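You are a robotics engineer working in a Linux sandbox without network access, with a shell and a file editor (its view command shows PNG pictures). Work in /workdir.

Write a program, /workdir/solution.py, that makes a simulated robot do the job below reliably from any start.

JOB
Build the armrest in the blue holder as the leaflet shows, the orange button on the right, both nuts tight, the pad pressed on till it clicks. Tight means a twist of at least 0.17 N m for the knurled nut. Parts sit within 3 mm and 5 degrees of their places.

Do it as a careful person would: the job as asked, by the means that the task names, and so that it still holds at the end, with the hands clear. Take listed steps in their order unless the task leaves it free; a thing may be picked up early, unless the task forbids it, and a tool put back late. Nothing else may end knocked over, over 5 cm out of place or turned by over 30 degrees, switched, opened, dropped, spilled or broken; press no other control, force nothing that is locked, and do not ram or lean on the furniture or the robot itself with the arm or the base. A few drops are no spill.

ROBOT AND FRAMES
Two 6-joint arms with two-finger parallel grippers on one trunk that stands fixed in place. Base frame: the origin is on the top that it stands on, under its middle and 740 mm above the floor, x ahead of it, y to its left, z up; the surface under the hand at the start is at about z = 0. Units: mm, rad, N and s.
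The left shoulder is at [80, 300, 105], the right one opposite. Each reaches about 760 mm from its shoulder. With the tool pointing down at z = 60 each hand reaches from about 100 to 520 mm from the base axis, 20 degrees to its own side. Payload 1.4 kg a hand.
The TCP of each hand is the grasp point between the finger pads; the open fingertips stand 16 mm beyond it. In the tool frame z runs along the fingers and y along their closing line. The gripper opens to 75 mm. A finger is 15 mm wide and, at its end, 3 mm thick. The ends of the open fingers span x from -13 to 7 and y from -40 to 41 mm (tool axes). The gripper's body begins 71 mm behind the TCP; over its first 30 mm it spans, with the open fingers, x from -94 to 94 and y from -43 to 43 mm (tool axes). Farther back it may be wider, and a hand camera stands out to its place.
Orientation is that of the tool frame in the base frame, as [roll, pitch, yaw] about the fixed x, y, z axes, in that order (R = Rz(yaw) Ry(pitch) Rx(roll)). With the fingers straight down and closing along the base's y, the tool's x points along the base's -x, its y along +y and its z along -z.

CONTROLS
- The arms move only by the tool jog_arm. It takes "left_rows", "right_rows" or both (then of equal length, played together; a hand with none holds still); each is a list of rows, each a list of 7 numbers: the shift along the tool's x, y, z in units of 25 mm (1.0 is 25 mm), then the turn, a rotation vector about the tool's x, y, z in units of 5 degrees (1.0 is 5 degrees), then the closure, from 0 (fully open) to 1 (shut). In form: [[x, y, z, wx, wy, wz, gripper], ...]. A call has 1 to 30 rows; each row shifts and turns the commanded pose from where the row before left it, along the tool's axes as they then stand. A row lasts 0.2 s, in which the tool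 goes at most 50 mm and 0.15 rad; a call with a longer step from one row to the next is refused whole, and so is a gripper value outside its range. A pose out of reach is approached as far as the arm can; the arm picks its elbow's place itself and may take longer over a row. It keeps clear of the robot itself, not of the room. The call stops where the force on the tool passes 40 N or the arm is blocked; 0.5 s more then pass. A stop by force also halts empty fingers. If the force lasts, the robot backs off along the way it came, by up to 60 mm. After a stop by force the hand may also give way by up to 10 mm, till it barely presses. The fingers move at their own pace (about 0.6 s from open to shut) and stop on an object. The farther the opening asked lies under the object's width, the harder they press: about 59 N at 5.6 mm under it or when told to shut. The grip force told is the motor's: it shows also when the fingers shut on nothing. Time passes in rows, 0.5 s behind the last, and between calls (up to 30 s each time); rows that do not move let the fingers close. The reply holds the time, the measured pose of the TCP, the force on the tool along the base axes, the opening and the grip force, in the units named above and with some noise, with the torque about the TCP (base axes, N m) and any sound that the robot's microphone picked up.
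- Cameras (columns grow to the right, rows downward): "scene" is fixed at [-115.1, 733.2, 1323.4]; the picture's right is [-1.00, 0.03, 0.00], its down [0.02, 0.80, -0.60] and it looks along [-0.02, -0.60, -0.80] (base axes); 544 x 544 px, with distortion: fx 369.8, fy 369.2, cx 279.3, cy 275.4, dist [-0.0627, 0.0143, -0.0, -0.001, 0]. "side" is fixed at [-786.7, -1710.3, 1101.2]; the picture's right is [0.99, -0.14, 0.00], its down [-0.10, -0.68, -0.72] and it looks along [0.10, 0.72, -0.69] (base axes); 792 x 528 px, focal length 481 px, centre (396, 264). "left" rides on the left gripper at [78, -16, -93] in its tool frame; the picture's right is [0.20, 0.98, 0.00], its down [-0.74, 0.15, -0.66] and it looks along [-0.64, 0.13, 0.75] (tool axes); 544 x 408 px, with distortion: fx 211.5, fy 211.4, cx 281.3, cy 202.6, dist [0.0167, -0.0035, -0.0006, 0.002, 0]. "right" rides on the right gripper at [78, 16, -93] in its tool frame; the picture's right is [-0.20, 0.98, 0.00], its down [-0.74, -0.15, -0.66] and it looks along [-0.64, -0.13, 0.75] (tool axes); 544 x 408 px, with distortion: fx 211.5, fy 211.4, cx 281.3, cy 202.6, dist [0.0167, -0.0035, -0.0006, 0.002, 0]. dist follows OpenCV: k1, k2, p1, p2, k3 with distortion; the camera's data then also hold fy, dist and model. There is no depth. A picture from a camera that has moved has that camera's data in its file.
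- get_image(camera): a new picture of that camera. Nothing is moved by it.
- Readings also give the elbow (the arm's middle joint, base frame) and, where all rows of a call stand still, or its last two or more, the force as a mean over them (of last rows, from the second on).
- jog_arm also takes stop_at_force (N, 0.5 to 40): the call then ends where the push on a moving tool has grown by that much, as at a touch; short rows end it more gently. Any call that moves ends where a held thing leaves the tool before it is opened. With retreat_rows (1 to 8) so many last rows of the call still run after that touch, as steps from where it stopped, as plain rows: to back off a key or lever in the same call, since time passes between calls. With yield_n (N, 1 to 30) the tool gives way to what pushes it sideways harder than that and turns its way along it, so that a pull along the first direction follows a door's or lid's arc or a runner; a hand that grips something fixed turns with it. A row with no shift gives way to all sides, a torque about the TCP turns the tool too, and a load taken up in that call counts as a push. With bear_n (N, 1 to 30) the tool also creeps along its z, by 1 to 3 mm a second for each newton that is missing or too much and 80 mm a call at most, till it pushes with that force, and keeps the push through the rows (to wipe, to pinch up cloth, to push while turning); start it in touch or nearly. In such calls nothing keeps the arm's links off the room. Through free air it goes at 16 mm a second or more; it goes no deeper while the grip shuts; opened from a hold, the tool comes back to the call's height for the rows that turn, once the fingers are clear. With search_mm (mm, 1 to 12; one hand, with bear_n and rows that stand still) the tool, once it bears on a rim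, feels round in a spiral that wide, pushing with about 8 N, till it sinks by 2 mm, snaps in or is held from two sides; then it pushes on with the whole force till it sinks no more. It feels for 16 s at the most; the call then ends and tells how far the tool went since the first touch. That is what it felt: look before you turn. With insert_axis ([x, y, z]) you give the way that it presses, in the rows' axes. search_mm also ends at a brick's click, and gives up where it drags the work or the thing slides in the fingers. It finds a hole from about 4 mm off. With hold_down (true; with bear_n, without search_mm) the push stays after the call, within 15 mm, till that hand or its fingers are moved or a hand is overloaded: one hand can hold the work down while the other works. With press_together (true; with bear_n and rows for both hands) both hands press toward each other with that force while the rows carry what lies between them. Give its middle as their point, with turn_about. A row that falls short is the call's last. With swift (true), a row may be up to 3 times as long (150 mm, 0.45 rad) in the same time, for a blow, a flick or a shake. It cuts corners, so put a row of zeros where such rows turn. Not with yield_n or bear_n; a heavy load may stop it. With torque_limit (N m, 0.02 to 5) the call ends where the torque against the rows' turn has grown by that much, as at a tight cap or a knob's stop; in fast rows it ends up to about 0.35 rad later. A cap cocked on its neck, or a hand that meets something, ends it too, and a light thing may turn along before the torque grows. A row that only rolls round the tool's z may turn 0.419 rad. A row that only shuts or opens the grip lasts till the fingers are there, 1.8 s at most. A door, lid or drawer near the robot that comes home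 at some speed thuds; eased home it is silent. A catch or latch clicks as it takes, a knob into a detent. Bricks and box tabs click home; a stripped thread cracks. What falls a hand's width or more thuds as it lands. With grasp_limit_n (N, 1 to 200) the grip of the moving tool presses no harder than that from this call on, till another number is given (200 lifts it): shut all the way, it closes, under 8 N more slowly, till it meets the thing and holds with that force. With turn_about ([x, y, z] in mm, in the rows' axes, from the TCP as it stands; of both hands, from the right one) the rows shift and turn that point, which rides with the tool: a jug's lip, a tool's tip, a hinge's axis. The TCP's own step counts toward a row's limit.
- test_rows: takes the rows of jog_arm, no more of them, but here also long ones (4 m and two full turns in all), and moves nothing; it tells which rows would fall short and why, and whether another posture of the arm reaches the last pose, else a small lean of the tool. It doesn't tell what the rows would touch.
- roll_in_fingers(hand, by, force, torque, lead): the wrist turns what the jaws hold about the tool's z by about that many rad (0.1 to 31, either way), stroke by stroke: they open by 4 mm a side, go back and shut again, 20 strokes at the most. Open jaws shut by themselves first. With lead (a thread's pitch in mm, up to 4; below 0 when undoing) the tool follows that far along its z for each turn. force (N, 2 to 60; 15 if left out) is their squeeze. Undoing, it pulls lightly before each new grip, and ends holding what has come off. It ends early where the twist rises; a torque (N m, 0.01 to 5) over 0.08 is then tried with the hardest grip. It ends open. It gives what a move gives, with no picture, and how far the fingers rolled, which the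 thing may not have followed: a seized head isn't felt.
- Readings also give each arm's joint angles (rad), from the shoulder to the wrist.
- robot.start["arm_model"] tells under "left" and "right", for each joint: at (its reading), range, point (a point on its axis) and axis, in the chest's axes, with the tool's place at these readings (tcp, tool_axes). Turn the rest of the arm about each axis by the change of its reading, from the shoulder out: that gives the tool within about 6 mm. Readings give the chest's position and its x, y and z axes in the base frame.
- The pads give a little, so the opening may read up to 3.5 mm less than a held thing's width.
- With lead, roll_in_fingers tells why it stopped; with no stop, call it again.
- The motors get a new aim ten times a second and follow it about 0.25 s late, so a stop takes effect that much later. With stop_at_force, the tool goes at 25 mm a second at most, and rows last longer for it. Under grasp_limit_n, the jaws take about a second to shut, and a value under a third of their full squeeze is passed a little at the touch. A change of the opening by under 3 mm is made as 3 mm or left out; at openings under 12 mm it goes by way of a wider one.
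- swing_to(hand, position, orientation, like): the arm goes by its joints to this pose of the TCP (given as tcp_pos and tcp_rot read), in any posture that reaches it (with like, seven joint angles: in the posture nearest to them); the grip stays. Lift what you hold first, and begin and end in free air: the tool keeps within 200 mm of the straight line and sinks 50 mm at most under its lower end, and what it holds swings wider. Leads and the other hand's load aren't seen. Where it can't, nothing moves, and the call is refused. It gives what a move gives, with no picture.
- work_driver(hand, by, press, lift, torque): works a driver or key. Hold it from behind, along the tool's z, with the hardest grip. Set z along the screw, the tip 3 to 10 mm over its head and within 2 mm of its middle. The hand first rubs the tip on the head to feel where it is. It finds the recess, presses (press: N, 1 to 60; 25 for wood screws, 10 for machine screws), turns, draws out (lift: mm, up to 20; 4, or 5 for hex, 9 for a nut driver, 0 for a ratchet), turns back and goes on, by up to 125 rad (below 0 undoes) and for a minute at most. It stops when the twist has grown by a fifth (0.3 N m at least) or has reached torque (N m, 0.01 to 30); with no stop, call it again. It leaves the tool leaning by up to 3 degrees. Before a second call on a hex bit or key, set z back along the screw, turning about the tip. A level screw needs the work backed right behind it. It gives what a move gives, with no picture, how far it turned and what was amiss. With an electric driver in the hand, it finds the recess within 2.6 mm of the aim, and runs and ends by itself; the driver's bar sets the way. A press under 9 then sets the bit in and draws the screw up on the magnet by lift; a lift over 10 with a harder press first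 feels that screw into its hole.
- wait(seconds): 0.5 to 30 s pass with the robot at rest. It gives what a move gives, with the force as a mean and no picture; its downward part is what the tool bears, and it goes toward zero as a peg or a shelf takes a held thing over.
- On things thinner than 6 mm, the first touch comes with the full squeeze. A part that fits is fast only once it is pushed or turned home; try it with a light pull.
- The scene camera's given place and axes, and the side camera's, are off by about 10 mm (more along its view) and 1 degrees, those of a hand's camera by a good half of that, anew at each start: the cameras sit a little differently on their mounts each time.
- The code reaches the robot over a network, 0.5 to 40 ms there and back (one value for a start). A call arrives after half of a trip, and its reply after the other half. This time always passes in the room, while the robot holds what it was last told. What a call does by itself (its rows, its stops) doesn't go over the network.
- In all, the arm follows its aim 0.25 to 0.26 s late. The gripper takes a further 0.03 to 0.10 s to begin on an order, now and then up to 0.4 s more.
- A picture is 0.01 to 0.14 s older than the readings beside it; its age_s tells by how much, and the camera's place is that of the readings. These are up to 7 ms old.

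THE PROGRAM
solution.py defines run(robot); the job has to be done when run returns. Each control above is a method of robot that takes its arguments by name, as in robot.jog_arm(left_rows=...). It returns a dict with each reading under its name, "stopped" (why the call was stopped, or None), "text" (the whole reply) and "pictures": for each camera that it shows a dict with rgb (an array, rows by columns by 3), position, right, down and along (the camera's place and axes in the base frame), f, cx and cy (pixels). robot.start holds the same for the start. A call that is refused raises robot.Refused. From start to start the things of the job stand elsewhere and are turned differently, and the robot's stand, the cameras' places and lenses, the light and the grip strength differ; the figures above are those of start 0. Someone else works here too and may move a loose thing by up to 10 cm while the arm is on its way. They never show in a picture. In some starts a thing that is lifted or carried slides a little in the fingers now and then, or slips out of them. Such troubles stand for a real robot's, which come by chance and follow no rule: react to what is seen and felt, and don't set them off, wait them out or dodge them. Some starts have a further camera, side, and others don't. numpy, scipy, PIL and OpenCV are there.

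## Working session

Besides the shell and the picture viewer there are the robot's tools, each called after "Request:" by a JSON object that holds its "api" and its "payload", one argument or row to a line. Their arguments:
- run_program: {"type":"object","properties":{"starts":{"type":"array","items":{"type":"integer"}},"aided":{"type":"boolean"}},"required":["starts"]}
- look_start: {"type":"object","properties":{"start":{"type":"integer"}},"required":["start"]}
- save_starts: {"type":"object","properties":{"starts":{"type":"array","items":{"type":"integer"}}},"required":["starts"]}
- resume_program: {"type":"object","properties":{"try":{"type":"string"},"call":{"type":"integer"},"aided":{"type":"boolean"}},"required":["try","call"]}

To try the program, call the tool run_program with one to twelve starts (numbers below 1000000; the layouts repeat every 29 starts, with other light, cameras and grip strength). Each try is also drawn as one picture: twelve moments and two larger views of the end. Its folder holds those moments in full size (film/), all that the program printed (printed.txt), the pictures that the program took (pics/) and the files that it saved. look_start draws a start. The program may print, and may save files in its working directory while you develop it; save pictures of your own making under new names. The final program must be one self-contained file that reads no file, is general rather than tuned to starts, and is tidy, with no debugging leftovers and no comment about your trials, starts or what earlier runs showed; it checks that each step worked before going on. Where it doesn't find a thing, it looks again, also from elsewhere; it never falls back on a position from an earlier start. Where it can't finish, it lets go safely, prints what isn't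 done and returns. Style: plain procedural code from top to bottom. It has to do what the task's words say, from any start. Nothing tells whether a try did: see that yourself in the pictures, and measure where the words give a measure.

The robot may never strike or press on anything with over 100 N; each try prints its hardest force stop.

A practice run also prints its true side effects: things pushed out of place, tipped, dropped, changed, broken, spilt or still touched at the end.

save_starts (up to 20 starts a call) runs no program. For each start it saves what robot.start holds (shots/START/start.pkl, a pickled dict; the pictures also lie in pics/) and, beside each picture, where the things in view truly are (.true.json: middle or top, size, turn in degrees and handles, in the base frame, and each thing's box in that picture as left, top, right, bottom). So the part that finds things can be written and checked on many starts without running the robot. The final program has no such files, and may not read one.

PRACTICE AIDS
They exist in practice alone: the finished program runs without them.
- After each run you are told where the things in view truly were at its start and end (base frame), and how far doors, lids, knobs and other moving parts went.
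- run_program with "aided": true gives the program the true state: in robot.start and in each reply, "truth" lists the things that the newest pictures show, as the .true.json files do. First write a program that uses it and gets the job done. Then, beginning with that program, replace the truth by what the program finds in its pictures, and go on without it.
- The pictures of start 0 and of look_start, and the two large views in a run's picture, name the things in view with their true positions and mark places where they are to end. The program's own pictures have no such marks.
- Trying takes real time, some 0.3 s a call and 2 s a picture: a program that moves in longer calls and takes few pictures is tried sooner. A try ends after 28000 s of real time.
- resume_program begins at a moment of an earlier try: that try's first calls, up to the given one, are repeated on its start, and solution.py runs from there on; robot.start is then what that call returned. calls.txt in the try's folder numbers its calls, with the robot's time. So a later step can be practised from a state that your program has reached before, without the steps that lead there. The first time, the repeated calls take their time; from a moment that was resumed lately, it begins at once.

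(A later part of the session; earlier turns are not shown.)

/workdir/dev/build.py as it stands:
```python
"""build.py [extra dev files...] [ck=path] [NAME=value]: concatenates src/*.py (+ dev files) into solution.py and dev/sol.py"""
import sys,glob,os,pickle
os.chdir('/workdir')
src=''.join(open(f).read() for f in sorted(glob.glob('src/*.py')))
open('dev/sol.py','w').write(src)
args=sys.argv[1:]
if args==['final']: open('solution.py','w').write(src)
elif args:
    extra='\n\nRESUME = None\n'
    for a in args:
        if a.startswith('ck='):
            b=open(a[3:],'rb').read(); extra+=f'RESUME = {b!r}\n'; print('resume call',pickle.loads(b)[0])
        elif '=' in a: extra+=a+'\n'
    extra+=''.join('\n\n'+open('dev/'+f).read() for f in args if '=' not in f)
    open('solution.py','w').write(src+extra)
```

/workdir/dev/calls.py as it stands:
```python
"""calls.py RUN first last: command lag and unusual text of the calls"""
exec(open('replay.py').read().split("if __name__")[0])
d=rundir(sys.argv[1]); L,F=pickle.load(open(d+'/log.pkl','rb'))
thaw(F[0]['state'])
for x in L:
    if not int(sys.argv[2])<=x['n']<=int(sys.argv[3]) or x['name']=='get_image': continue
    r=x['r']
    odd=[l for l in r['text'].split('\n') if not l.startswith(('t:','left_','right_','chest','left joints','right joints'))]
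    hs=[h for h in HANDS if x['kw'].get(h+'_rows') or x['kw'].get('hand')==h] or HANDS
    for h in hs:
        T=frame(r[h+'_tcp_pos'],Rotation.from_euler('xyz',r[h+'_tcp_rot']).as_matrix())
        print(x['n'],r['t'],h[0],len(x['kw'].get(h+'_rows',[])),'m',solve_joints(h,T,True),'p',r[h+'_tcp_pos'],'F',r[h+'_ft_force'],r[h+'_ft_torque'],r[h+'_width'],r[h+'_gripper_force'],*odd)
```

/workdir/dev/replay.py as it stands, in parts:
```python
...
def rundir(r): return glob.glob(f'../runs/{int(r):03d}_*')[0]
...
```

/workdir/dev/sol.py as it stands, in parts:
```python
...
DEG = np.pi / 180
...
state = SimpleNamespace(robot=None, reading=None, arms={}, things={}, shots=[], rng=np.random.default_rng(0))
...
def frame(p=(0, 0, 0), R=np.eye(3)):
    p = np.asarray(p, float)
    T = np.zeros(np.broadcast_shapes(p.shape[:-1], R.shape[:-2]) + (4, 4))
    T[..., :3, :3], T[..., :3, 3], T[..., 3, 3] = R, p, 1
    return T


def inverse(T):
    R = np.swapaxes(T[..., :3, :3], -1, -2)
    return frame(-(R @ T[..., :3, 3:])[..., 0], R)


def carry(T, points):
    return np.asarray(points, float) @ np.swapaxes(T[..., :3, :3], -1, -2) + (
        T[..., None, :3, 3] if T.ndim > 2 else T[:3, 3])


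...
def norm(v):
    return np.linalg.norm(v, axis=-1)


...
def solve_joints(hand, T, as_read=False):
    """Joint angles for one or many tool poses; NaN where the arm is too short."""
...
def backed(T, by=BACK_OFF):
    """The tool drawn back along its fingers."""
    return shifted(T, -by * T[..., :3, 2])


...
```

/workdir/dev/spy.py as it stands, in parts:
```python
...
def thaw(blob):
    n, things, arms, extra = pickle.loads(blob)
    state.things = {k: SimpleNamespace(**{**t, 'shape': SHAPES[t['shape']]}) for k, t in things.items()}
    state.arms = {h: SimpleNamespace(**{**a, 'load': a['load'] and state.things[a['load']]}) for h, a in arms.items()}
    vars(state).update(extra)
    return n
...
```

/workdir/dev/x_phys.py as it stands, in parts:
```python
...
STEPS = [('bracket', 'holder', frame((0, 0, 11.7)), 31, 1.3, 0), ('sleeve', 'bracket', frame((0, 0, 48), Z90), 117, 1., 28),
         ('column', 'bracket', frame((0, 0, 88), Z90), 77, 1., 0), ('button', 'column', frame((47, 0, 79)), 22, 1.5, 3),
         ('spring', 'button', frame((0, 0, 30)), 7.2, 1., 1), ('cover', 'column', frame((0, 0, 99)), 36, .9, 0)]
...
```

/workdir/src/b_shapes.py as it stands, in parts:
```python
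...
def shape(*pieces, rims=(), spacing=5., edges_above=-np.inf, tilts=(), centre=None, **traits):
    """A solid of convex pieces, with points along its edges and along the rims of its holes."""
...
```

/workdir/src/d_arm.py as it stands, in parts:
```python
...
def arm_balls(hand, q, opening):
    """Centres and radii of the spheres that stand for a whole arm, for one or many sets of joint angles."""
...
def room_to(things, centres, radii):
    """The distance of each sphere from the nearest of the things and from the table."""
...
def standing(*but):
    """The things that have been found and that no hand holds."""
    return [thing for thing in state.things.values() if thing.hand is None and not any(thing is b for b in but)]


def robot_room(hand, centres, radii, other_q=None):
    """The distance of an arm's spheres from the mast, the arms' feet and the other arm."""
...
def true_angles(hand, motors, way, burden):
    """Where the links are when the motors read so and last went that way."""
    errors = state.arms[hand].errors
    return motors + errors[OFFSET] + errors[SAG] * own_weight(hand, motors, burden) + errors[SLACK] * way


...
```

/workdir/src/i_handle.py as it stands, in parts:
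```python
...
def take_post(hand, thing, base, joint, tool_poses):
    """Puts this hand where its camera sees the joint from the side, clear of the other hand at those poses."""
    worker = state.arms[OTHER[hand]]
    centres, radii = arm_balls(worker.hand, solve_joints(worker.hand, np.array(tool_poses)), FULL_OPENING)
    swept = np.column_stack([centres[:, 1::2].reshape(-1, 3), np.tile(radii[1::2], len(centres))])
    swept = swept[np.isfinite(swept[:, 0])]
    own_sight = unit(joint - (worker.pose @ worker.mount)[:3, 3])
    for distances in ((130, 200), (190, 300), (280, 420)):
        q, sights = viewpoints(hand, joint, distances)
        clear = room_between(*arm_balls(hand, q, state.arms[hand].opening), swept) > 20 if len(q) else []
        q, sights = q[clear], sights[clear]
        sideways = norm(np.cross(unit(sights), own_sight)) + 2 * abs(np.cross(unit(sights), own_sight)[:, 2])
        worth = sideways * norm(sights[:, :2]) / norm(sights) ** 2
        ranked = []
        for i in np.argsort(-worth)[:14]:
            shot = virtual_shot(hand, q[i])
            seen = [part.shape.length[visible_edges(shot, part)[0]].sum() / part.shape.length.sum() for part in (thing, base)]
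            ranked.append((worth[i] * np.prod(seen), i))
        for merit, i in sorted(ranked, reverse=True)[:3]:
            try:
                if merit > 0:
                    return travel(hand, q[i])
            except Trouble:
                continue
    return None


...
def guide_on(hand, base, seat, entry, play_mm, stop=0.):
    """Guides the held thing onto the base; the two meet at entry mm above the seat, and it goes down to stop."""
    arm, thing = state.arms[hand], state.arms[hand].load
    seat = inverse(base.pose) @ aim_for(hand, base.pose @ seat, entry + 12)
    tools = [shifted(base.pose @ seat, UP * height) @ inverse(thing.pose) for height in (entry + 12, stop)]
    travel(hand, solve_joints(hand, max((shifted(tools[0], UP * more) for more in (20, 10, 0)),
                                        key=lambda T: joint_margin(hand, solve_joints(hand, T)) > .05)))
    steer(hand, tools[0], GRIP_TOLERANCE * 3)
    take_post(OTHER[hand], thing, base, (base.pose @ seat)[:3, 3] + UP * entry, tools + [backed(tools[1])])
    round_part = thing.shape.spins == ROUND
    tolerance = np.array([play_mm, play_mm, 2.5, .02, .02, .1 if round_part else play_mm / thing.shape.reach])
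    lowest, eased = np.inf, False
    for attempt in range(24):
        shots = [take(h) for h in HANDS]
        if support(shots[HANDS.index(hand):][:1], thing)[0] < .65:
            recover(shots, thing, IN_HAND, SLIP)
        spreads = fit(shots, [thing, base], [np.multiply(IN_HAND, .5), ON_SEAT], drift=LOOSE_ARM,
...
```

View /workdir/runs/017_start0/film.png

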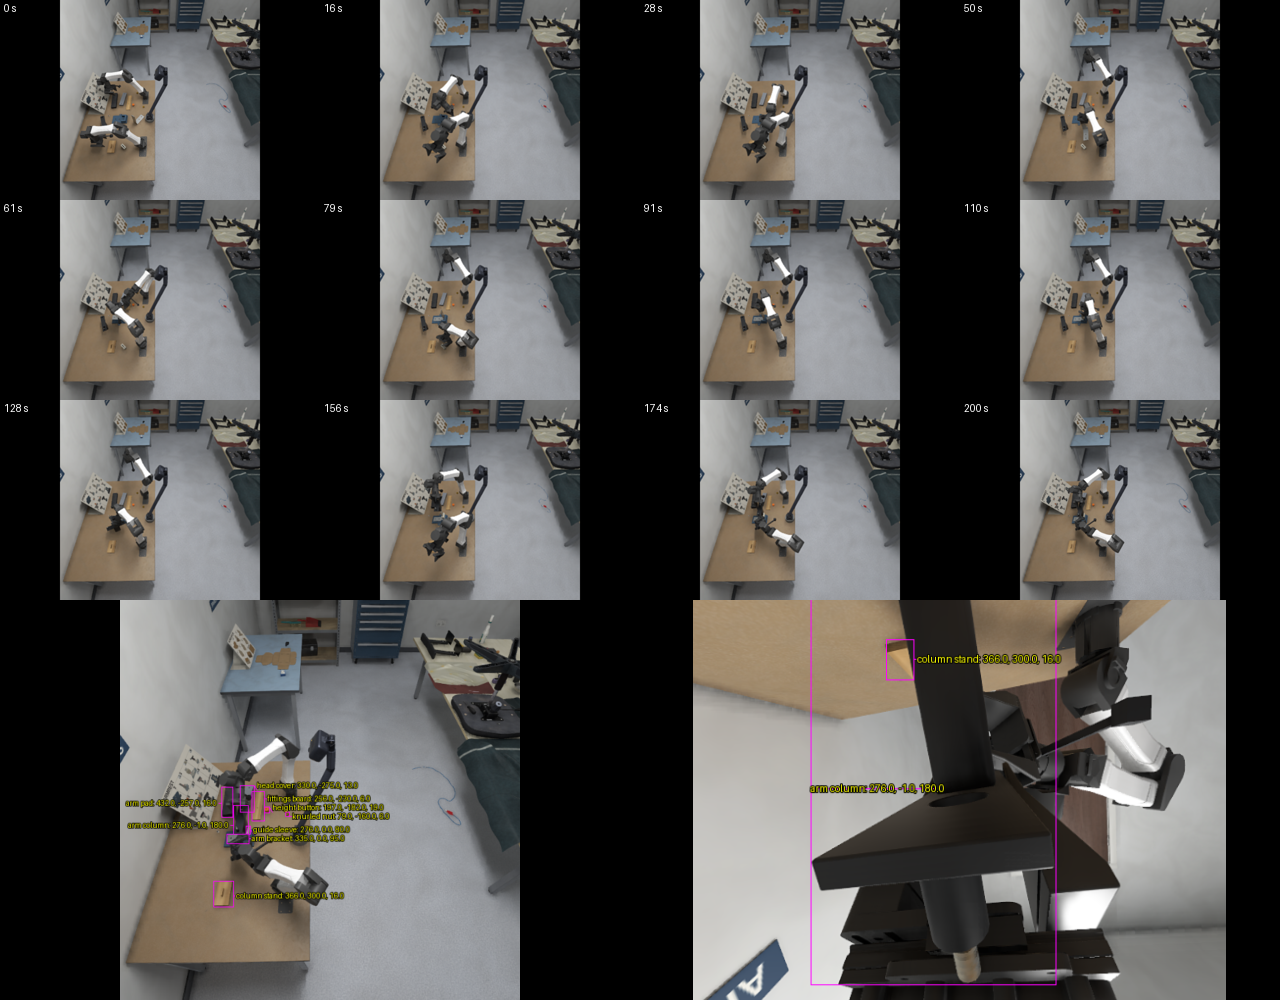

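```bash
cd /workdir; for r in 003 004 005 007 008 009 010; do echo $r $(ls runs/${r}_start0/pics/*.png | wc -l) $(ls runs/${r}_start0/ | tr '\n' ' '); done; cat dev/mont.py; ls runs/004_start0/pics/*.png | tr '\n' ' '
```

```text
003 11 calls.txt film film.png log.pkl pics printed.txt solution.py
004 16 calls.txt film film.png log.pkl pics printed.txt solution.py
005 12 calls.txt film film.png log.pkl pics printed.txt solution.py
007 36 calls.txt film film.png log.pkl pics printed.txt solution.py
008 20 calls.txt film film.png pics printed.txt solution.py
009 20 calls.txt film film.png log.pkl pics printed.txt solution.py
010 4 calls.txt film film.png pics printed.txt solution.py
import sys,cv2,numpy as np
def mont(ims,cols,out,labels=None):
    h=max(i.shape[0] for i in ims); w=max(i.shape[1] for i in ims)
    rows=(len(ims)+cols-1)//cols
    M=np.zeros((rows*h,cols*w,3),np.uint8)
    for k,i in enumerate(ims):
        if i.ndim==2: i=cv2.cvtColor(i,cv2.COLOR_GRAY2BGR)
        r,c=divmod(k,cols); M[r*h:r*h+i.shape[0],c*w:c*w+i.shape[1]]=i
        if labels: cv2.putText(M,str(labels[k]),(c*w+3,r*h+14),0,0.5,(0,255,255),1)
    cv2.imwrite(out,M)
if __name__=='__main__':
    out=sys.argv[1]; cols=int(sys.argv[2]); sc=float(sys.argv[3])
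    ims=[cv2.resize(cv2.imread(f),None,fx=sc,fy=sc,interpolation=cv2.INTER_CUBIC if sc>1 else cv2.INTER_AREA) for f in sys.argv[4:]]
    mont(ims,cols,out,[f.split('/')[-1][:-4] for f in sys.argv[4:]])
runs/004_start0/pics/000_left.png runs/004_start0/pics/000_right.png runs/004_start0/pics/000_scene.png runs/004_start0/pics/000_side.png runs/004_start0/pics/004_right.png runs/004_start0/pics/008_right.png runs/004_start0/pics/011_right.png runs/004_start0/pics/015_right.png runs/004_start0/pics/018_right.png runs/004_start0/pics/022_right.png runs/004_start0/pics/025_right.png runs/004_start0/pics/029_right.png runs/004_start0/pics/032_right.png runs/004_start0/pics/036_right.png runs/004_start0/pics/039_right.png runs/004_start0/pics/043_right.png 
```

```bash
cd /workdir; python dev/mont.py view/a.png 4 0.6 runs/004_start0/pics/0[0-4][0-9]_right.png runs/005_start0/pics/0[0-9][1-9]_right.png
```

```text
[ WARN:0@0.097] global loadsave.cpp:275 findDecoder imread_('runs/005_start0/pics/0[0-9][1-9]_right.png'): can't open/read file: check file path/integrity
Traceback (most recent call last):
  File "/workdir/dev/mont.py", line 13, in <module>
    ims=[cv2.resize(cv2.imread(f),None,fx=sc,fy=sc,interpolation=cv2.INTER_CUBIC if sc>1 else cv2.INTER_AREA) for f in sys.argv[4:]]
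         ~~~~~~~~~~^^^^^^^^^^^^^^^^^^^^^^^^^^^^^^^^^^^^^^^^^^^^^^^^^^^^^^^^^^^^^^^^^^^^^^^^^^^^^^^^^^^^^^^^^^
cv2.error: OpenCV(4.12.0) /io/opencv/modules/imgproc/src/resize.cpp:4208: error: (-215:Assertion failed) !ssize.empty() in function 'resize'
```

View /workdir/view/a.png

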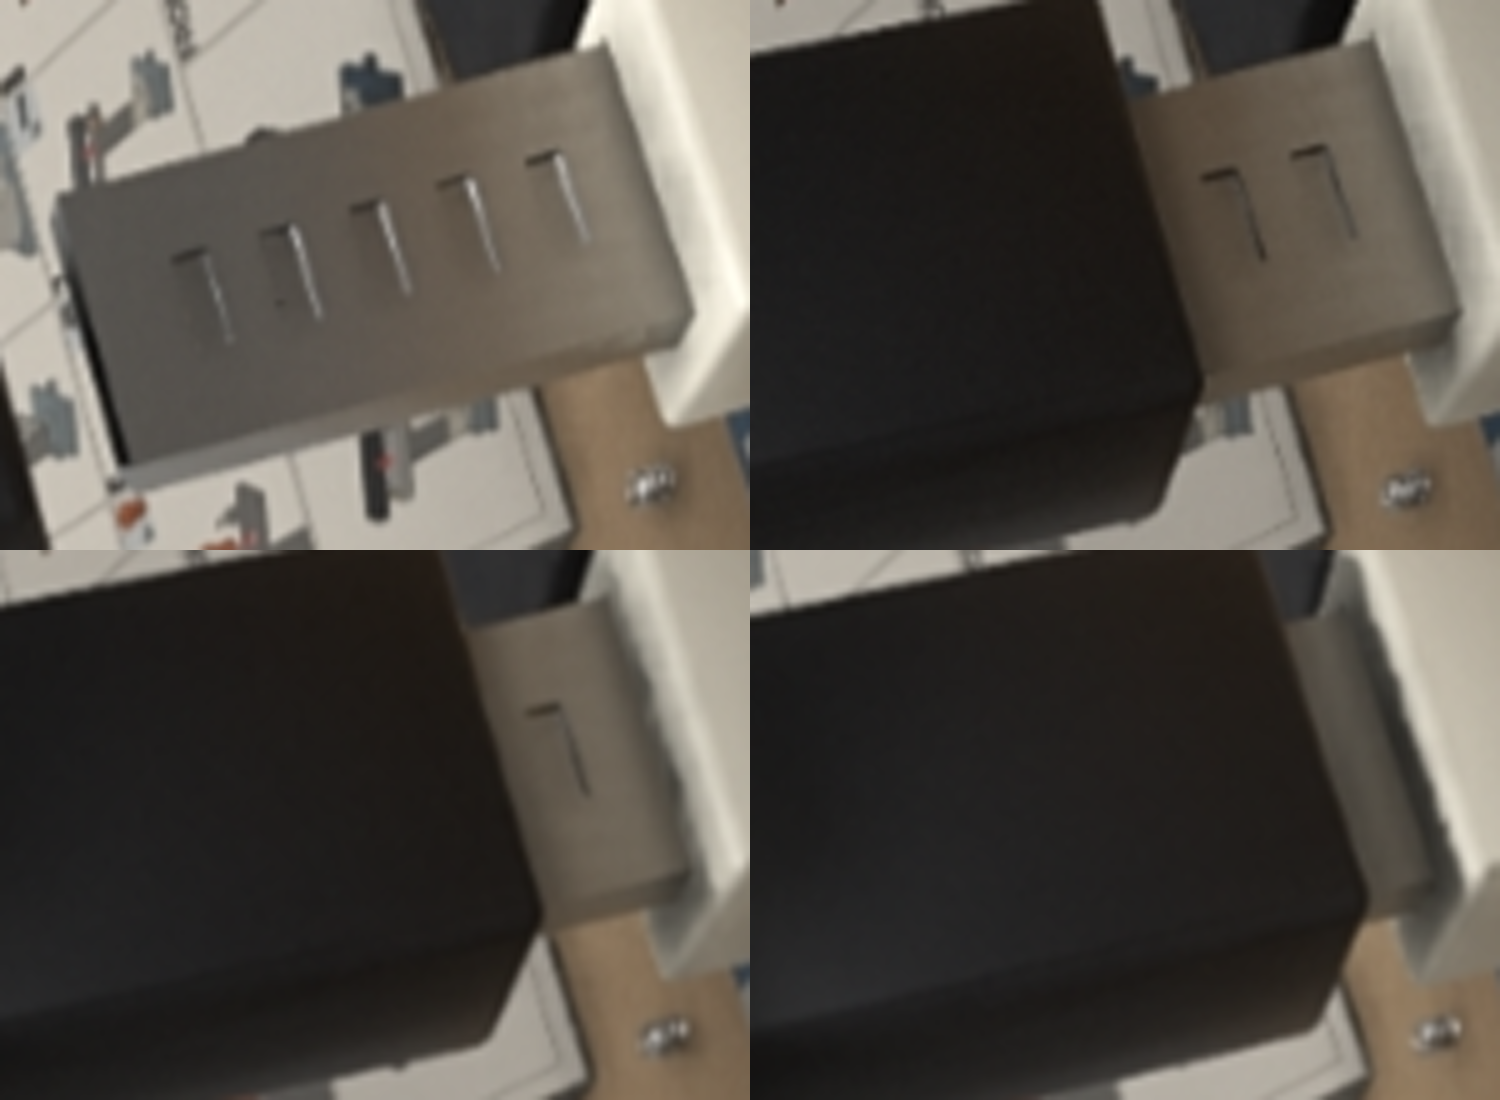

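```bash
cd /workdir; python dev/mont.py view/a.png 4 0.6 runs/004_start0/pics/0[0-4][0-9]_right.png $(ls runs/005_start0/pics/*.png | tail -8)
```

```text
(no output)
```

View /workdir/view/a.png

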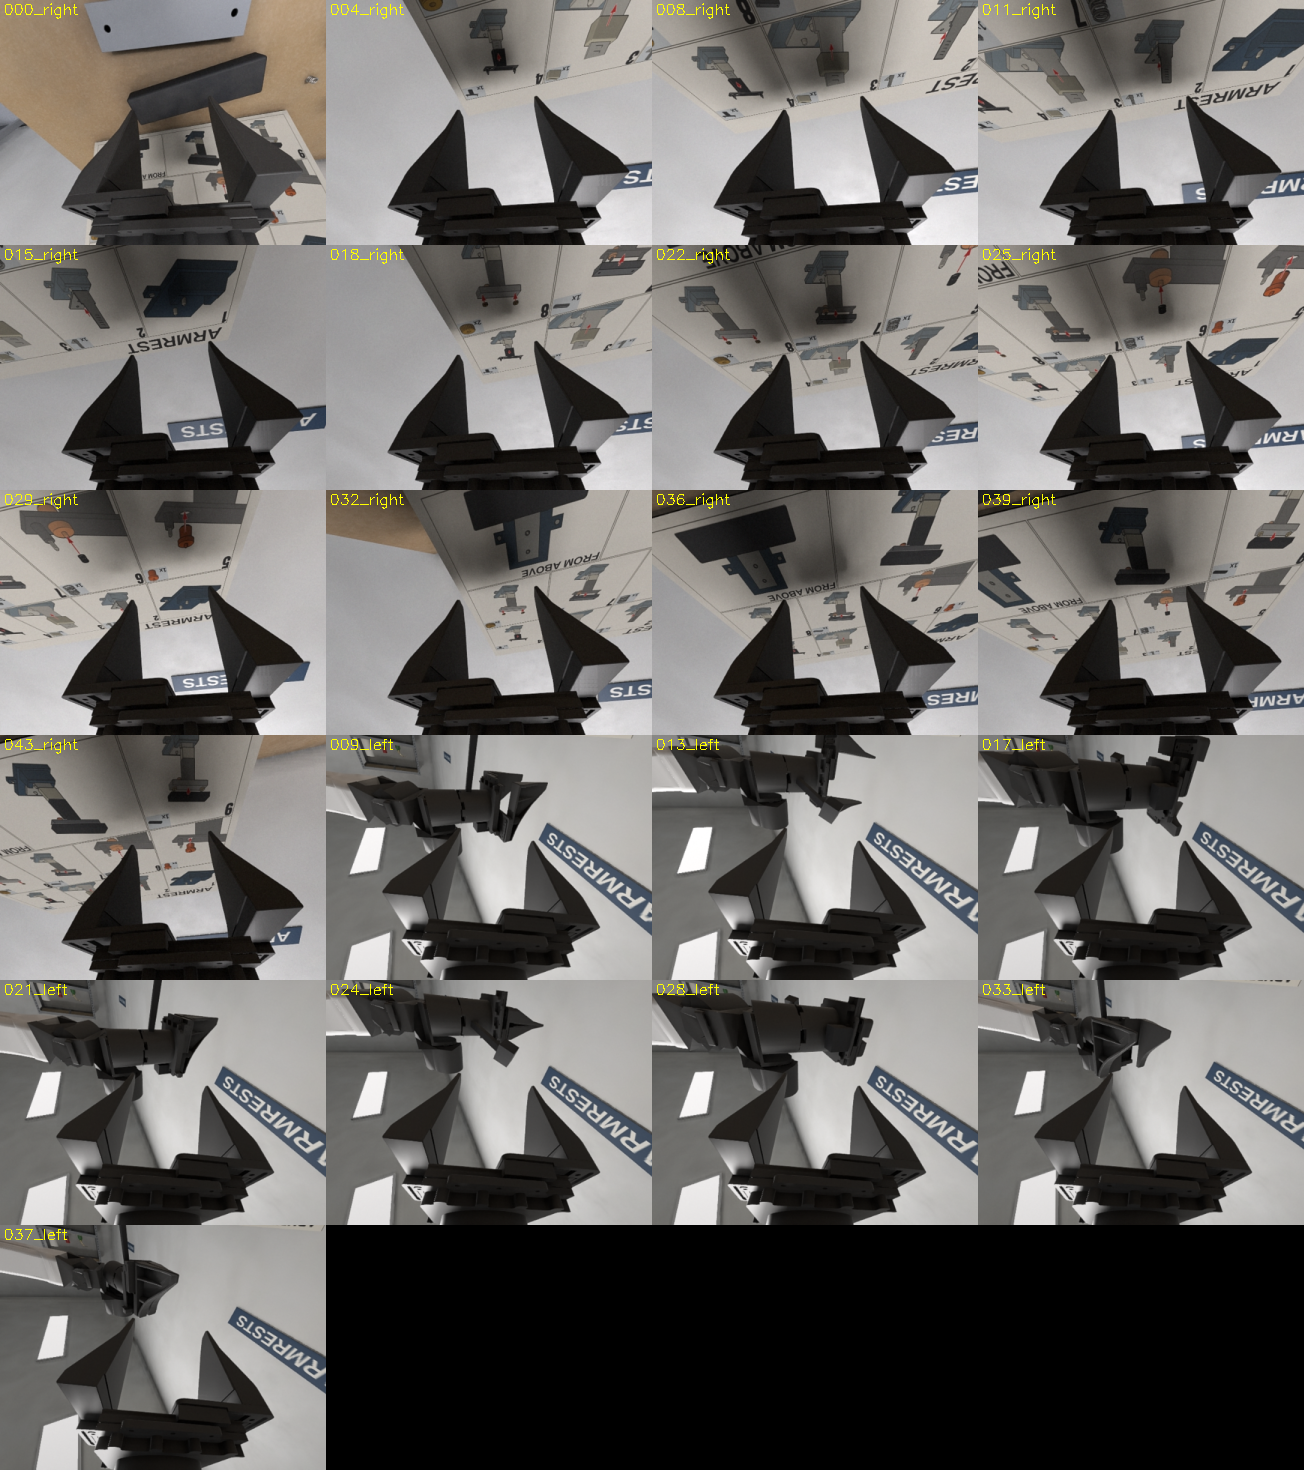

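```bash
cd /workdir; sed -i "s/('column', 'bracket', frame((0, 0, 88), Z90), 77, 1., 0)/('column', 'bracket', frame((0, 0, 88), Z90), 77, 1., 41)/" dev/x_phys.py; python dev/build.py lib.py spy.py x_phys.py UNTIL=4 ck=runs/017_start0/ck_column_held.pkl
```

```text
resume call 119
```

Request:
{"api": "resume_program", "payload": {
  "try": "017_start0",
  "call": 119,
  "aided": true
}}

```text
start 0: the program ran to its end; ended at 179 s after 25 calls; force stops 0; side effects: none; picture: runs/018_start0/film.png
truly, at the start (base frame, mm): arm bracket middle [119.0, 5.0, 83.0], turned 143.0 degrees; guide sleeve middle [244.0, 309.0, 20.0], turned -43.0 degrees; arm column middle [459.0, 91.0, 68.0], turned 111.0 degrees; height button middle [197.0, -182.0, 19.0], turned 134.0 degrees; button spring middle [463.0, -51.0, 6.0], turned -73.0 degrees; head cover middle [330.0, -275.0, 13.0], turned -97.0 degrees; knurled nut middle [79.0, -160.0, 6.0], turned -83.0 degrees; knurled nut middle [168.0, -373.0, 6.0], turned 104.0 degrees; arm pad middle [432.0, -257.0, 16.0], turned -85.0 degrees; column stand middle [366.0, 300.0, 16.0], turned -90.0 degrees; fittings board middle [256.0, -230.0, 6.0], turned -90.0 degrees; leaflet middle [612.0, -284.0, 133.0], turned -92.0 degrees
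truly, at the end (base frame, mm): arm bracket middle [335.0, 0.0, 95.0], turned -90.0 degrees; guide sleeve middle [276.0, 0.0, 80.0], turned -90.0 degrees; arm column middle [276.0, 0.0, 168.0], turned -90.0 degrees; height button middle [197.0, -182.0, 19.0], turned 134.0 degrees; button spring middle [463.0, -51.0, 6.0], turned -73.0 degrees; head cover middle [330.0, -275.0, 13.0], turned -97.0 degrees; knurled nut middle [79.0, -160.0, 6.0], turned -83.0 degrees; knurled nut middle [168.0, -373.0, 6.0], turned 104.0 degrees; arm pad middle [432.0, -257.0, 16.0], turned -85.0 degrees; column stand middle [366.0, 300.0, 16.0], turned -90.0 degrees; fittings board middle [256.0, -230.0, 6.0], turned -90.0 degrees
  guide column [  1.3   0.  -89.2  -0.    0.2   0. ] [[0.74, 0.69], [0.84, 0.0]] [0.2 0.3 0.1 1.2 1.1 0.7] 124
  guide column [ -0.6  -1.  -77.6   0.4  -0.1  -0. ] [[0.76, 0.69], [0.85, 0.0]] [0.2 0.3 0.1 1.2 1.1 0.7] 127
  guide column [  0.4  -0.3 -70.7   0.4  -0.4   0. ] [[0.79, 0.68], [0.86, 0.0]] [0.3 0.3 0.2 1.2 1.1 0.9] 130
  guide column [ -1.2  -0.3 -59.1  -0.    0.3  -0. ] [[0.76, 0.67], [0.84, 0.0]] [0.2 0.3 0.2 1.2 1.1 0.9] 133
  guide column [ -0.9  -0.  -41.8  -0.2   0.3   0.1] [[0.77, 0.66], [0.83, 0.0]] [0.3 0.3 0.1 1.2 1.1 0.9] 136
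  seated column [-1.29 -0.14  0.95  0.   -0.    0.02] [   0.26 1208.9 ] [   8.21   19.41   15.31   15.61   15.     11.49   -0.51    1.33    2.2     6.12    0.24    0.41   99.9  1185.73]
== checkpoint column call 141 t 170.6 cpu 2
move button left 3.5 28 None [-0.74  0.   -0.67]
   STOP 143 stopped in row 9 (left hand): the arm was blocked; the commanded pose is now the measured one
Traceback (most recent call last):
  File "solution.py", line 1310, in run
    state.move = fetch(thing, shifted(base.pose @ seat, UP * stop), entry + 12 - stop)
                 ~~~~~^^^^^^^^^^^^^^^^^^^^^^^^^^^^^^^^^^^^^^^^^^^^^^^^^^^^^^^^^^^^^^^^
  File "solution.py", line 1181, in fetch
    pick_up(thing, move)
    ~~~~~~~^^^^^^^^^^^^^
  File "solution.py", line 1083, in pick_up
    travel(hand, solve_joints(hand, backed(thing.pose @ hold)))
    ~~~~~~^^^^^^^^^^^^^^^^^^^^^^^^^^^^^^^^^^^^^^^^^^^^^^^^^^^^^
  File "solution.py", line 573, in travel
    raise Trouble(f"the {hand} arm was stopped on its way")
<run_path>.Trouble: the left arm was stopped on its way
```

```bash
cd /workdir/dev; python calls.py 18 137 145; tail -5 ../runs/018_start0/calls.txt | cut -c1-1500; ls ../runs/018_start0/film
```

```text
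137 168.4 r 2 m [ 0.77 -0.03  1.53  0.95  1.   -0.61] p [277.0, 6.6, 249.8] F [0.9, 1.4, -0.3] [0.06, -0.07, 0.02] 39.7 59.1
138 169.3 r 1 m [ 0.77 -0.03  1.53  0.95  1.   -0.61] p [277.1, 6.5, 249.7] F [-0.4, 0.2, -0.4] [-0.01, -0.04, -0.05] 57.7 0.0
139 170.6 r 4 m [ 0.68 -0.05  1.4   1.14  0.94 -0.7 ] p [279.0, -25.5, 280.9] F [-2.0, 2.1, -3.6] [-0.01, -0.09, -0.11] 57.7 0.0
142 176.0 r 23 m [-0.86 -0.41  1.29  1.16  1.61  0.  ] p [223.1, -500.4, 401.6] F [1.2, 0.7, -4.5] [-0.01, 0.02, 0.06] 57.7 0.0
143 178.4 l 25 m [ 0.61 -0.88  2.41  0.29  1.45  0.7 ] p [261.6, 101.6, 254.8] F [-6.0, 1.5, 5.6] [0.24, 0.03, 0.08] 46.4 0.0 stops so far: 1 stopped in row 9 (left hand): the arm was blocked; the commanded pose is now the measured one
144 179.2 l 0 m [ 0.59 -0.88  2.43  0.29  1.43  0.71] p [262.2, 103.0, 244.6] F [0.6, 2.9, -3.1] [0.07, 0.17, -0.03] 46.4 0.0 stops so far: 1
140 170.6 s get_image
141 170.6 s get_image
142 176.0 s jog_arm
143 178.4 s jog_arm
144 179.2 s swing_to
00_70s.png
01_79s.png
02_91s.png
03_96s.png
04_103s.png
05_110s.png
06_128s.png
07_135s.png
08_144s.png
09_156s.png
10_176s.png
11_179s.png
```

View /workdir/runs/018_start0/film.png

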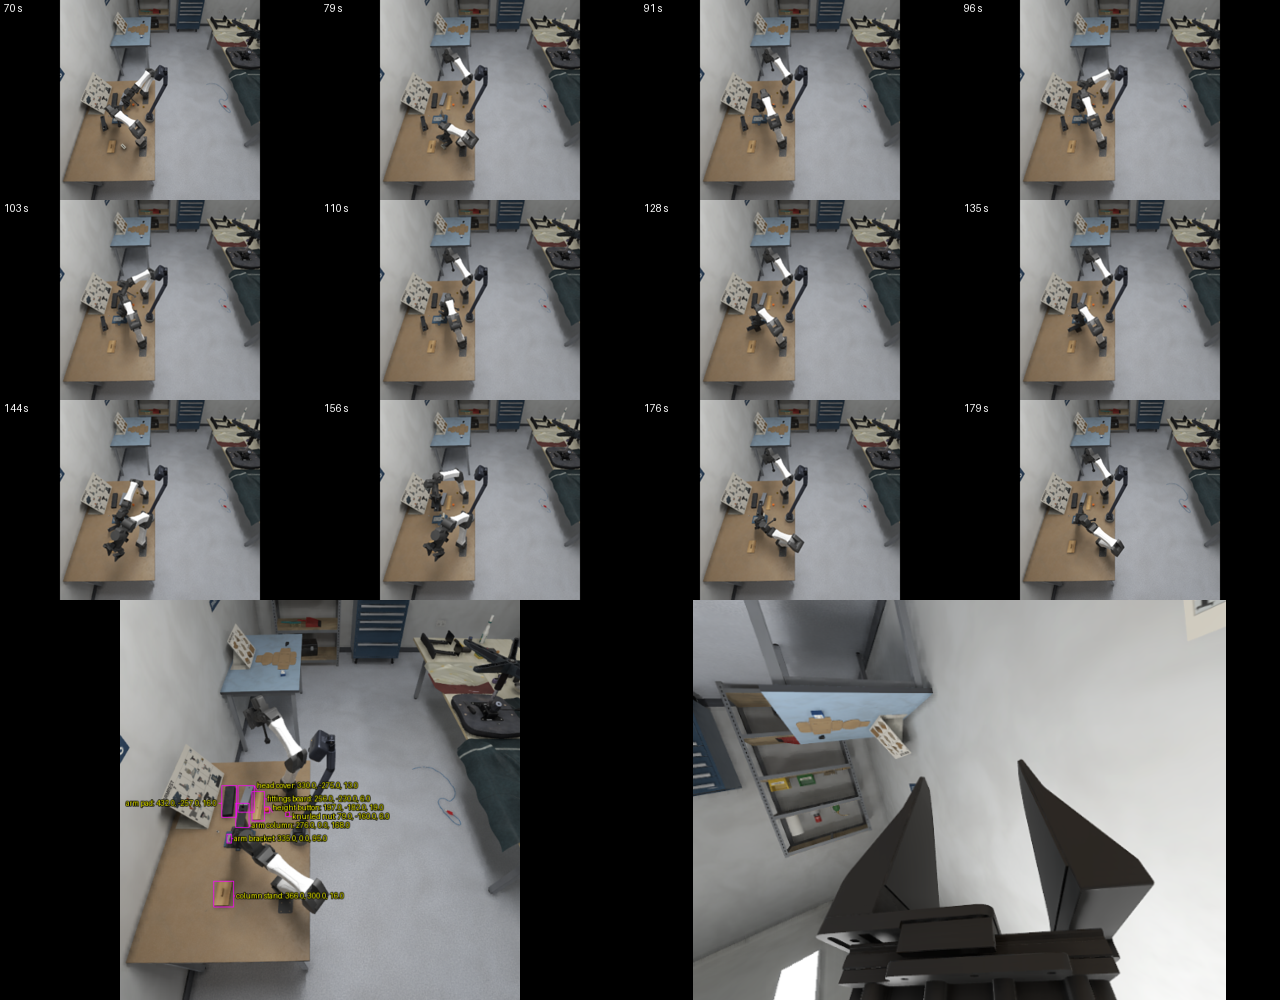

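```bash
cd /workdir/dev; cat > t.py <<'E'
exec(open('replay.py').read().split("if __name__")[0])
d=rundir(18); L,F=pickle.load(open(d+'/log.pkl','rb'))
thaw(open(d+'/ck_column.pkl','rb').read())
a=state.arms['left']; T=a.command
x=[x for x in L if x['n']==143][0]
print(a.motors)
for r in x['kw']['left_rows']:
    T=T@frame(np.array(r[:3])*25,Rotation.from_rotvec(np.array(r[3:6])*5*DEG).as_matrix())
    m=solve_joints('left',T,True); q=true_angles('left',m,0,np.zeros(4))
    c,rr=arm_balls('left',q,46)
    print(m,T[:3,3],room_to(standing(),c,rr).min().round(1),robot_room('left',c,rr).round(1), round(norm(np.array(r[:3]))*25,1), round(norm(np.array(r[3:6]))*5*DEG,3))
print(x['r']['text'])
print([ (j['range']) for j in pickle.load(open('../shots/0/start.pkl','rb'))['arm_model']['left']['joints']] if 1 else '')
E
python t.py
```

```text
[ 0.49 -0.77  2.81 -0.24  1.25  1.15]
[ 0.52 -0.8   2.71 -0.22  1.27  1.09] [277.9   77.64 214.89] -5.5 57.4 39.3 0.126
[ 0.53 -0.82  2.64 -0.2   1.28  1.03] [276.99  75.11 248.66] 1.2 55.2 33.9 0.104
[ 0.55 -0.83  2.57 -0.19  1.29  0.98] [273.59  74.22 282.65] 28.8 53.7 34.2 0.103
[ 0.56 -0.85  2.5  -0.17  1.3   0.93] [267.78  75.1  316.67] 84.0 52.7 34.5 0.102
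[ 0.58 -0.87  2.42 -0.15  1.3   0.88] [259.62  77.75 350.58] 83.4 53.0 35.0 0.101
[ 0.6  -0.89  2.35 -0.13  1.31  0.82] [249.09  82.42 384.07] 82.8 68.1 35.4 0.1
[ 0.61 -0.91  2.28 -0.12  1.32  0.77] [236.53  89.12 416.82] 82.1 83.0 35.7 0.099
[ 0.63 -0.93  2.2  -0.1   1.33  0.72] [221.9   97.93 448.68] 81.5 107.5 36.2 0.098
[ 0.69 -0.82  2.18 -0.09  1.34  0.64] [238.82  70.61 429.48] 85.1 70.9 37.4 0.099
[ 0.75 -0.74  2.16 -0.08  1.36  0.56] [246.29  46.83 414.19] 87.6 41.5 29.2 0.087
[ 0.81 -0.66  2.13 -0.07  1.38  0.49] [250.88  22.18 397.03] 89.9 11.1 30.4 0.092
[ 0.88 -0.58  2.11 -0.06  1.4   0.41] [252.34  -2.88 378.13] 92.0 -18.2 31.4 0.096
[ 0.94 -0.5   2.09 -0.05  1.42  0.34] [250.76 -28.11 357.63] 93.9 -25.4 32.6 0.1
[ 1.   -0.42  2.07 -0.04  1.44  0.26] [246.05 -52.98 335.6 ] 67.7 -29.1 33.6 0.104
[ 1.06 -0.34  2.04 -0.03  1.46  0.19] [238.35 -77.15 312.23] 68.3 -36.9 34.5 0.108
[ 1.13 -0.26  2.02 -0.02  1.48  0.11] [ 227.58 -100.14  287.56] 64.0 -38.1 35.4 0.112
[ 1.19 -0.17  2.   -0.01  1.49  0.03] [ 214.05 -121.65  261.66] 45.6 -19.0 36.3 0.116
[ 1.25 -0.09  1.98 -0.    1.51 -0.04] [ 197.85 -141.3   234.79] 45.9 6.2 37.0 0.119
[ 1.25 -0.06  1.99  0.01  1.49 -0.03] [ 196.18 -142.22  209.82] 39.1 12.2 25.0 0.065
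[ 1.24 -0.02  2.01  0.02  1.47 -0.03] [ 193.99 -141.66  185.14] 37.9 16.5 24.8 0.065
[ 1.24  0.05  2.01  0.04  1.47 -0.03] [ 194.37 -142.78  150.18] 33.3 19.1 35.0 0.091
[ 1.24  0.11  2.01  0.06  1.47 -0.03] [ 193.78 -141.1   115.47] 28.5 28.1 34.8 0.091
[ 1.24  0.18  2.01  0.08  1.47 -0.03] [ 192.29 -136.94   81.31] 26.4 35.6 34.4 0.092
[ 1.24  0.25  2.01  0.1   1.47 -0.03] [ 189.98 -130.08   47.85] 23.3 30.9 34.2 0.092
[ 1.24  0.25  2.01  0.1   1.47 -0.03] [ 189.98 -130.08   47.85] 23.3 30.9 0.0 0.0
t: 178.4
left_tcp_pos: [261.6, 101.6, 254.8]
left_tcp_rot: [-1.923, 0.813, -2.564]
left_ft_force: [-6.0, 1.5, 5.6]
left_ft_torque: [0.24, 0.03, 0.08]
left_width: 46.4
left_gripper_force: 0.0
left_joint angles: [0.607, -0.881, 0.0, 2.407, 0.288, 1.45, 0.696]
left_elbow: [-90.9, 404.9, 272.9]
right_tcp_pos: [222.9, -500.3, 401.5]
right_tcp_rot: [-3.109, 1.101, 2.269]
right_ft_force: [-0.3, 0.6, -0.5]
right_ft_torque: [-0.01, 0.03, 0.02]
right_width: 57.7
right_gripper_force: 0.1
right_joint angles: [-0.86, -0.414, 0.0, 1.292, 1.164, 1.616, 0.005]
right_elbow: [4.1, -234.9, 346.8]
left joints allow a turn about the tool's z of: [2.967, -1.222]
chest position: [-0.2, 0.1, 105.0]
chest axes: [[1.0, 0.0002, 0.0001], [-0.0002, 1.0, 0.0], [-0.0001, 0.0, 1.0]]
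stops so far: 1
stopped in row 9 (left hand): the arm was blocked; the commanded pose is now the measured oneTraceback (most recent call last):
  File "/workdir/dev/t.py", line 13, in <module>
    print([ (j['range']) for j in pickle.load(open('../shots/0/start.pkl','rb'))['arm_model']['left']['joints']] if 1 else '')
                                  ~~~~~~~~~~~~~~~~~~~~~~~~~~~~~~~~~~~~~~~~~~~~~~~~~~~~~~~~~~~~~~~~~~~^^^^^^^^^^
KeyError: 'joints'
```

```bash
cd /workdir; python - <<'E'
import re
p='src/i_handle.py'; s=open(p).read()
s=s.replace('''    swept = swept[np.isfinite(swept[:, 0])]
''','''    outline = carry(np.array(tool_poses) @ thing.pose, thing.shape.outline).reshape(-1, 3)
    swept = np.vstack([swept[np.isfinite(swept[:, 0])], np.c_[outline, np.full(len(outline), 12)]])
''')
s=s.replace("tools + [backed(tools[1])])","tools + [backed(tools[1]), base.pose @ seat @ inverse(thing.pose)])")
open(p,'w').write(s)
E
python dev/build.py lib.py spy.py x_phys.py UNTIL=6 ck=runs/017_start0/ck_column_held.pkl
```

```text
resume call 119
```

Request:
{"api": "resume_program", "payload": {
  "try": "017_start0",
  "call": 119,
  "aided": true
}}

```text
start 0: the program ran to its end; ended at 280 s after 131 calls; force stops 0; side effects: none; picture: runs/019_start0/film.png
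truly, at the start (base frame, mm): arm bracket middle [119.0, 5.0, 83.0], turned 143.0 degrees; guide sleeve middle [244.0, 309.0, 20.0], turned -43.0 degrees; arm column middle [459.0, 91.0, 68.0], turned 111.0 degrees; height button middle [197.0, -182.0, 19.0], turned 134.0 degrees; button spring middle [463.0, -51.0, 6.0], turned -73.0 degrees; head cover middle [330.0, -275.0, 13.0], turned -97.0 degrees; knurled nut middle [79.0, -160.0, 6.0], turned -83.0 degrees; knurled nut middle [168.0, -373.0, 6.0], turned 104.0 degrees; arm pad middle [432.0, -257.0, 16.0], turned -85.0 degrees; column stand middle [366.0, 300.0, 16.0], turned -90.0 degrees; fittings board middle [256.0, -230.0, 6.0], turned -90.0 degrees; leaflet middle [612.0, -284.0, 133.0], turned -92.0 degrees
truly, at the end (base frame, mm): arm bracket middle [335.0, 0.0, 95.0], turned -90.0 degrees; guide sleeve middle [276.0, 0.0, 80.0], turned -90.0 degrees; arm column middle [276.0, 0.0, 168.0], turned -91.0 degrees; height button middle [276.0, -46.0, 198.0], turned 154.0 degrees; head cover middle [277.0, 1.0, 211.0], turned -91.0 degrees; knurled nut middle [79.0, -160.0, 6.0], turned -83.0 degrees; knurled nut middle [168.0, -373.0, 6.0], turned 104.0 degrees; arm pad middle [432.0, -257.0, 16.0], turned -85.0 degrees; fittings board middle [256.0, -230.0, 6.0], turned -90.0 degrees; column stand middle [366.0, 300.0, 16.0], turned -90.0 degrees
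ng [ 0.39 68.14] [459.74 -61.78   0.24]
  width 9.6 [-0.18 -0.18 -0.96 -0.01  0.01 -0.01]
  in hand 0.8001596592104605 [ 2.07 -0.25 -1.94  1.02  7.99  0.25] [0.08 1.01]
== checkpoint spring_held call 184 t 223.4 cpu 3
  guide spring [  1.1   0.2 -21.2   0.2  -0.3   0.2] [[0.84, 0.63], [0.83, 0.92]] [0.5 0.5 0.7 1.  1.  0.7] 189
  guide spring [ -0.3   1.7 -13.3   0.1   0.2   0.6] [[0.79, 0.66], [0.89, 0.92]] [0.5 0.5 0.7 1.  1.  0.7] 192
  guide spring [ -0.1   1.1 -11.6  -0.1  -0.4   0.2] [[0.87, 0.61], [0.85, 0.91]] [0.5 0.4 0.7 1.  1.  0.7] 195
  guide spring [-1.6  3.4 -7.6  0.9 -0.1  0.5] [[0.77, 0.43], [0.78, 0.34]] [0.6 0.4 0.8 1.  1.1 0.7] 198
  guide spring [ 1.   1.1 -9.5 -0.3  0.   1.2] [[0.82, 0.57], [0.91, 0.87]] [0.5 0.4 0.7 1.  1.  0.7] 201
  guide spring [-0.4  1.4 -8.5  0.4  0.   0.6] [[0.8, 0.44], [0.89, 0.92]] [0.5 0.5 0.7 1.  1.  0.7] 204
  guide spring [-3.7  4.2 -2.6 -0.3  0.1  0.9] [[0.77, 0.54], [0.91, 0.66]] [0.6 0.4 0.8 1.  1.1 0.7] 207
  guide spring [-4.6  3.8 -1.7 -0.4 -0.3  0.1] [[0.73, 0.75], [0.86, 0.77]] [0.6 0.5 0.8 1.  1.  0.7] 210
  seated spring [ 1.04  1.37  0.58 -0.02 -0.02  2.88] [  0.49 130.6 ] [  4.5   17.27  19.76  23.26  12.01  12.16   0.9    1.52  -0.23   7.15   1.07  -0.86  68.41 985.16]
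== checkpoint spring call 215 t 243.6 cpu 4
move cover right 3.8 47 None [-0.59  0.   -0.81]
  pick cover [  0.85 415.07] [ 321.99 -280.91   -0.12]
  pick cover [  0.84 433.43] [ 322.83 -280.4    -0.13]
  width 46.7 [-0.76 -0.89  0.86  0.    0.   -0.  ]
  in hand 0.8305959379159819 [-0.81 -0.56  0.82 -0.25 -0.02  0.62] [0.09 1.06]
== checkpoint cover_held call 224 t 257.8 cpu 4
  guide cover [  5.7   5.3 -46.1  -2.8  -1.2  -0.7] [[0.96, 0.81], [0.74, 0.0]] [0.1 0.2 0.1 1.  1.  0.7] 230
  guide cover [  2.1   2.6 -38.   -0.2  -0.3   0. ] [[0.97, 0.77], [0.7, 0.0]] [0.1 0.2 0.1 1.  1.  0.7] 233
  guide cover [ -1.1  -0.1 -39.2  -0.8   0.4   0.1] [[0.96, 0.76], [0.71, 0.0]] [0.1 0.2 0.1 1.  1.  0.7] 236
  guide cover [  0.    0.6 -27.    0.1  -0.9  -0.1] [[0.97, 0.77], [0.72, 0.0]] [0.1 0.2 0.1 1.  1.  0.7] 239
  guide cover [ -1.1  -0.8 -10.9   0.5  -0.5  -0.2] [[0.94, 0.78], [0.78, 0.0]] [0.1 0.2 0.1 1.  1.  0.7] 242
  guide cover [-1.6 -0.4  0.5 -0.2 -0.2 -0.2] [[0.93, 0.75], [0.72, 0.65]] [0.1 0.2 0.2 0.9 1.  0.7] 245
  seated cover [ 0.44  1.12 -1.18  0.    0.    0.  ] [  0.79 582.  ] [  7.04  14.    16.76  17.48  14.32  11.25   0.75   1.1   -1.33   5.13   1.49   0.21  83.5  776.82]
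== checkpoint cover call 250 t 280.1 cpu 6
```

```bash
cd /workdir/dev; head -32 ../runs/019_start0/printed.txt | cut -c1-200; python replay.py 19 189 195 198 204 207 210 215
```

```text
  guide column [ -0.2  -1.4 -89.5  -0.2   0.5   0.6] [[0.77, 0.69], [0.79, 0.0]] [0.3 0.3 0.2 1.2 1.8 0.7] 124
  guide column [ -0.6   1.  -80.7   0.5   0.4  -0.1] [[0.7, 0.69], [0.82, 0.0]] [0.3 0.3 0.2 1.2 1.8 0.7] 127
  guide column [ -1.4   2.  -69.1   0.8  -0.1   0.1] [[0.6, 0.7], [0.72, 0.0]] [0.2 0.3 0.1 1.2 1.9 1. ] 130
  guide column [ -0.4  -1.3 -57.   -0.1   0.4  -0.3] [[0.73, 0.73], [0.76, 0.0]] [0.2 0.2 0.1 1.2 1.9 1. ] 133
  guide column [ -1.4   0.1 -39.6  -0.2   0.8  -0.5] [[0.69, 0.73], [0.65, 0.0]] [0.2 0.2 0.1 1.3 1.9 1. ] 136
  seated column [ 0.27  0.14 -0.68  0.   -0.   -0.01] [   0.79 1284.19] [   8.49   18.44   15.6    16.77   15.51   11.18   -0.79    2.36    1.62    7.14   -0.29    0.42  100.9  1145.07]
== checkpoint column call 141 t 172.2 cpu 1
move button left 3.5 28 None [-0.74  0.   -0.67]
  pick button [  0.85 195.92] [ 191.21 -184.54    0.35]
  pick button [  0.8  223.78] [ 190.7  -183.93    0.35]
  width 26.1 [-0.5   0.57 -2.31  0.    0.01  0.  ]
  in hand 0.8726122037347478 [-1.48  0.03  0.47  0.09  0.9  -0.41] [0.08 0.9 ]
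== checkpoint button_held call 150 t 186.1 cpu 2
  guide button [ -0.8   1.2 -32.9  -0.1   0.3   0.3] [[0.88, 0.91], [0.81, 0.86]] [0.3 0.3 0.5 1.  1.  0.7] 155
  guide button [ -0.3   0.5 -22.9  -0.6  -0.1   0.3] [[0.81, 0.84], [0.78, 0.86]] [0.4 0.3 0.6 1.  1.  0.7] 158
  guide button [  0.3  -0.8 -17.4   0.1   0.   -0.4] [[0.88, 0.84], [0.81, 0.85]] [0.4 0.3 0.5 1.  1.  0.7] 161
  guide button [ 0.5  0.2 -6.7 -0.  -0.2 -0.2] [[0.84, 0.85], [0.79, 0.85]] [0.4 0.4 0.5 1.  1.  0.7] 164
  guide button [ 0.5  0.2 -2.3  0.2 -0.  -0.1] [[0.82, 0.87], [0.78, 0.86]] [0.4 0.3 0.5 1.  1.  0.7] 167
  seated button [-0.14 -0.11 -0.28 -0.02  0.   -2.09] [  0.86 230.84] [  4.88  17.01  17.13  20.39  12.99  13.07  -2.42   0.48   0.09   7.1   -4.04  -0.2   80.92 773.12]
== checkpoint button call 172 t 205.5 cpu 3
move spring left 3.4 10.8 None [-0.67  0.   -0.74]
  pick spring [ 0.49 58.96] [459.9  -61.98   0.25]
  pick spring [ 0.39 68.14] [459.74 -61.78   0.24]
  width 9.6 [-0.18 -0.18 -0.96 -0.01  0.01 -0.01]
  in hand 0.8001596592104605 [ 2.07 -0.25 -1.94  1.02  7.99  0.25] [0.08 1.01]
== checkpoint spring_held call 184 t 223.4 cpu 3
  guide spring [  1.1   0.2 -21.2   0.2  -0.3   0.2] [[0.84, 0.63], [0.83, 0.92]] [0.5 0.5 0.7 1.  1.  0.7] 189
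  guide spring [ -0.3   1.7 -13.3   0.1   0.2   0.6] [[0.79, 0.66], [0.89, 0.92]] [0.5 0.5 0.7 1.  1.  0.7] 192
  guide spring [ -0.1   1.1 -11.6  -0.1  -0.4   0.2] [[0.87, 0.61], [0.85, 0.91]] [0.5 0.4 0.7 1.  1.  0.7] 195
  guide spring [-1.6  3.4 -7.6  0.9 -0.1  0.5] [[0.77, 0.43], [0.78, 0.34]] [0.6 0.4 0.8 1.  1.1 0.7] 198
  guide spring [ 1.   1.1 -9.5 -0.3  0.   1.2] [[0.82, 0.57], [0.91, 0.87]] [0.5 0.4 0.7 1.  1.  0.7] 201
  guide spring [-0.4  1.4 -8.5  0.4  0.   0.6] [[0.8, 0.44], [0.89, 0.92]] [0.5 0.5 0.7 1.  1.  0.7] 204
```

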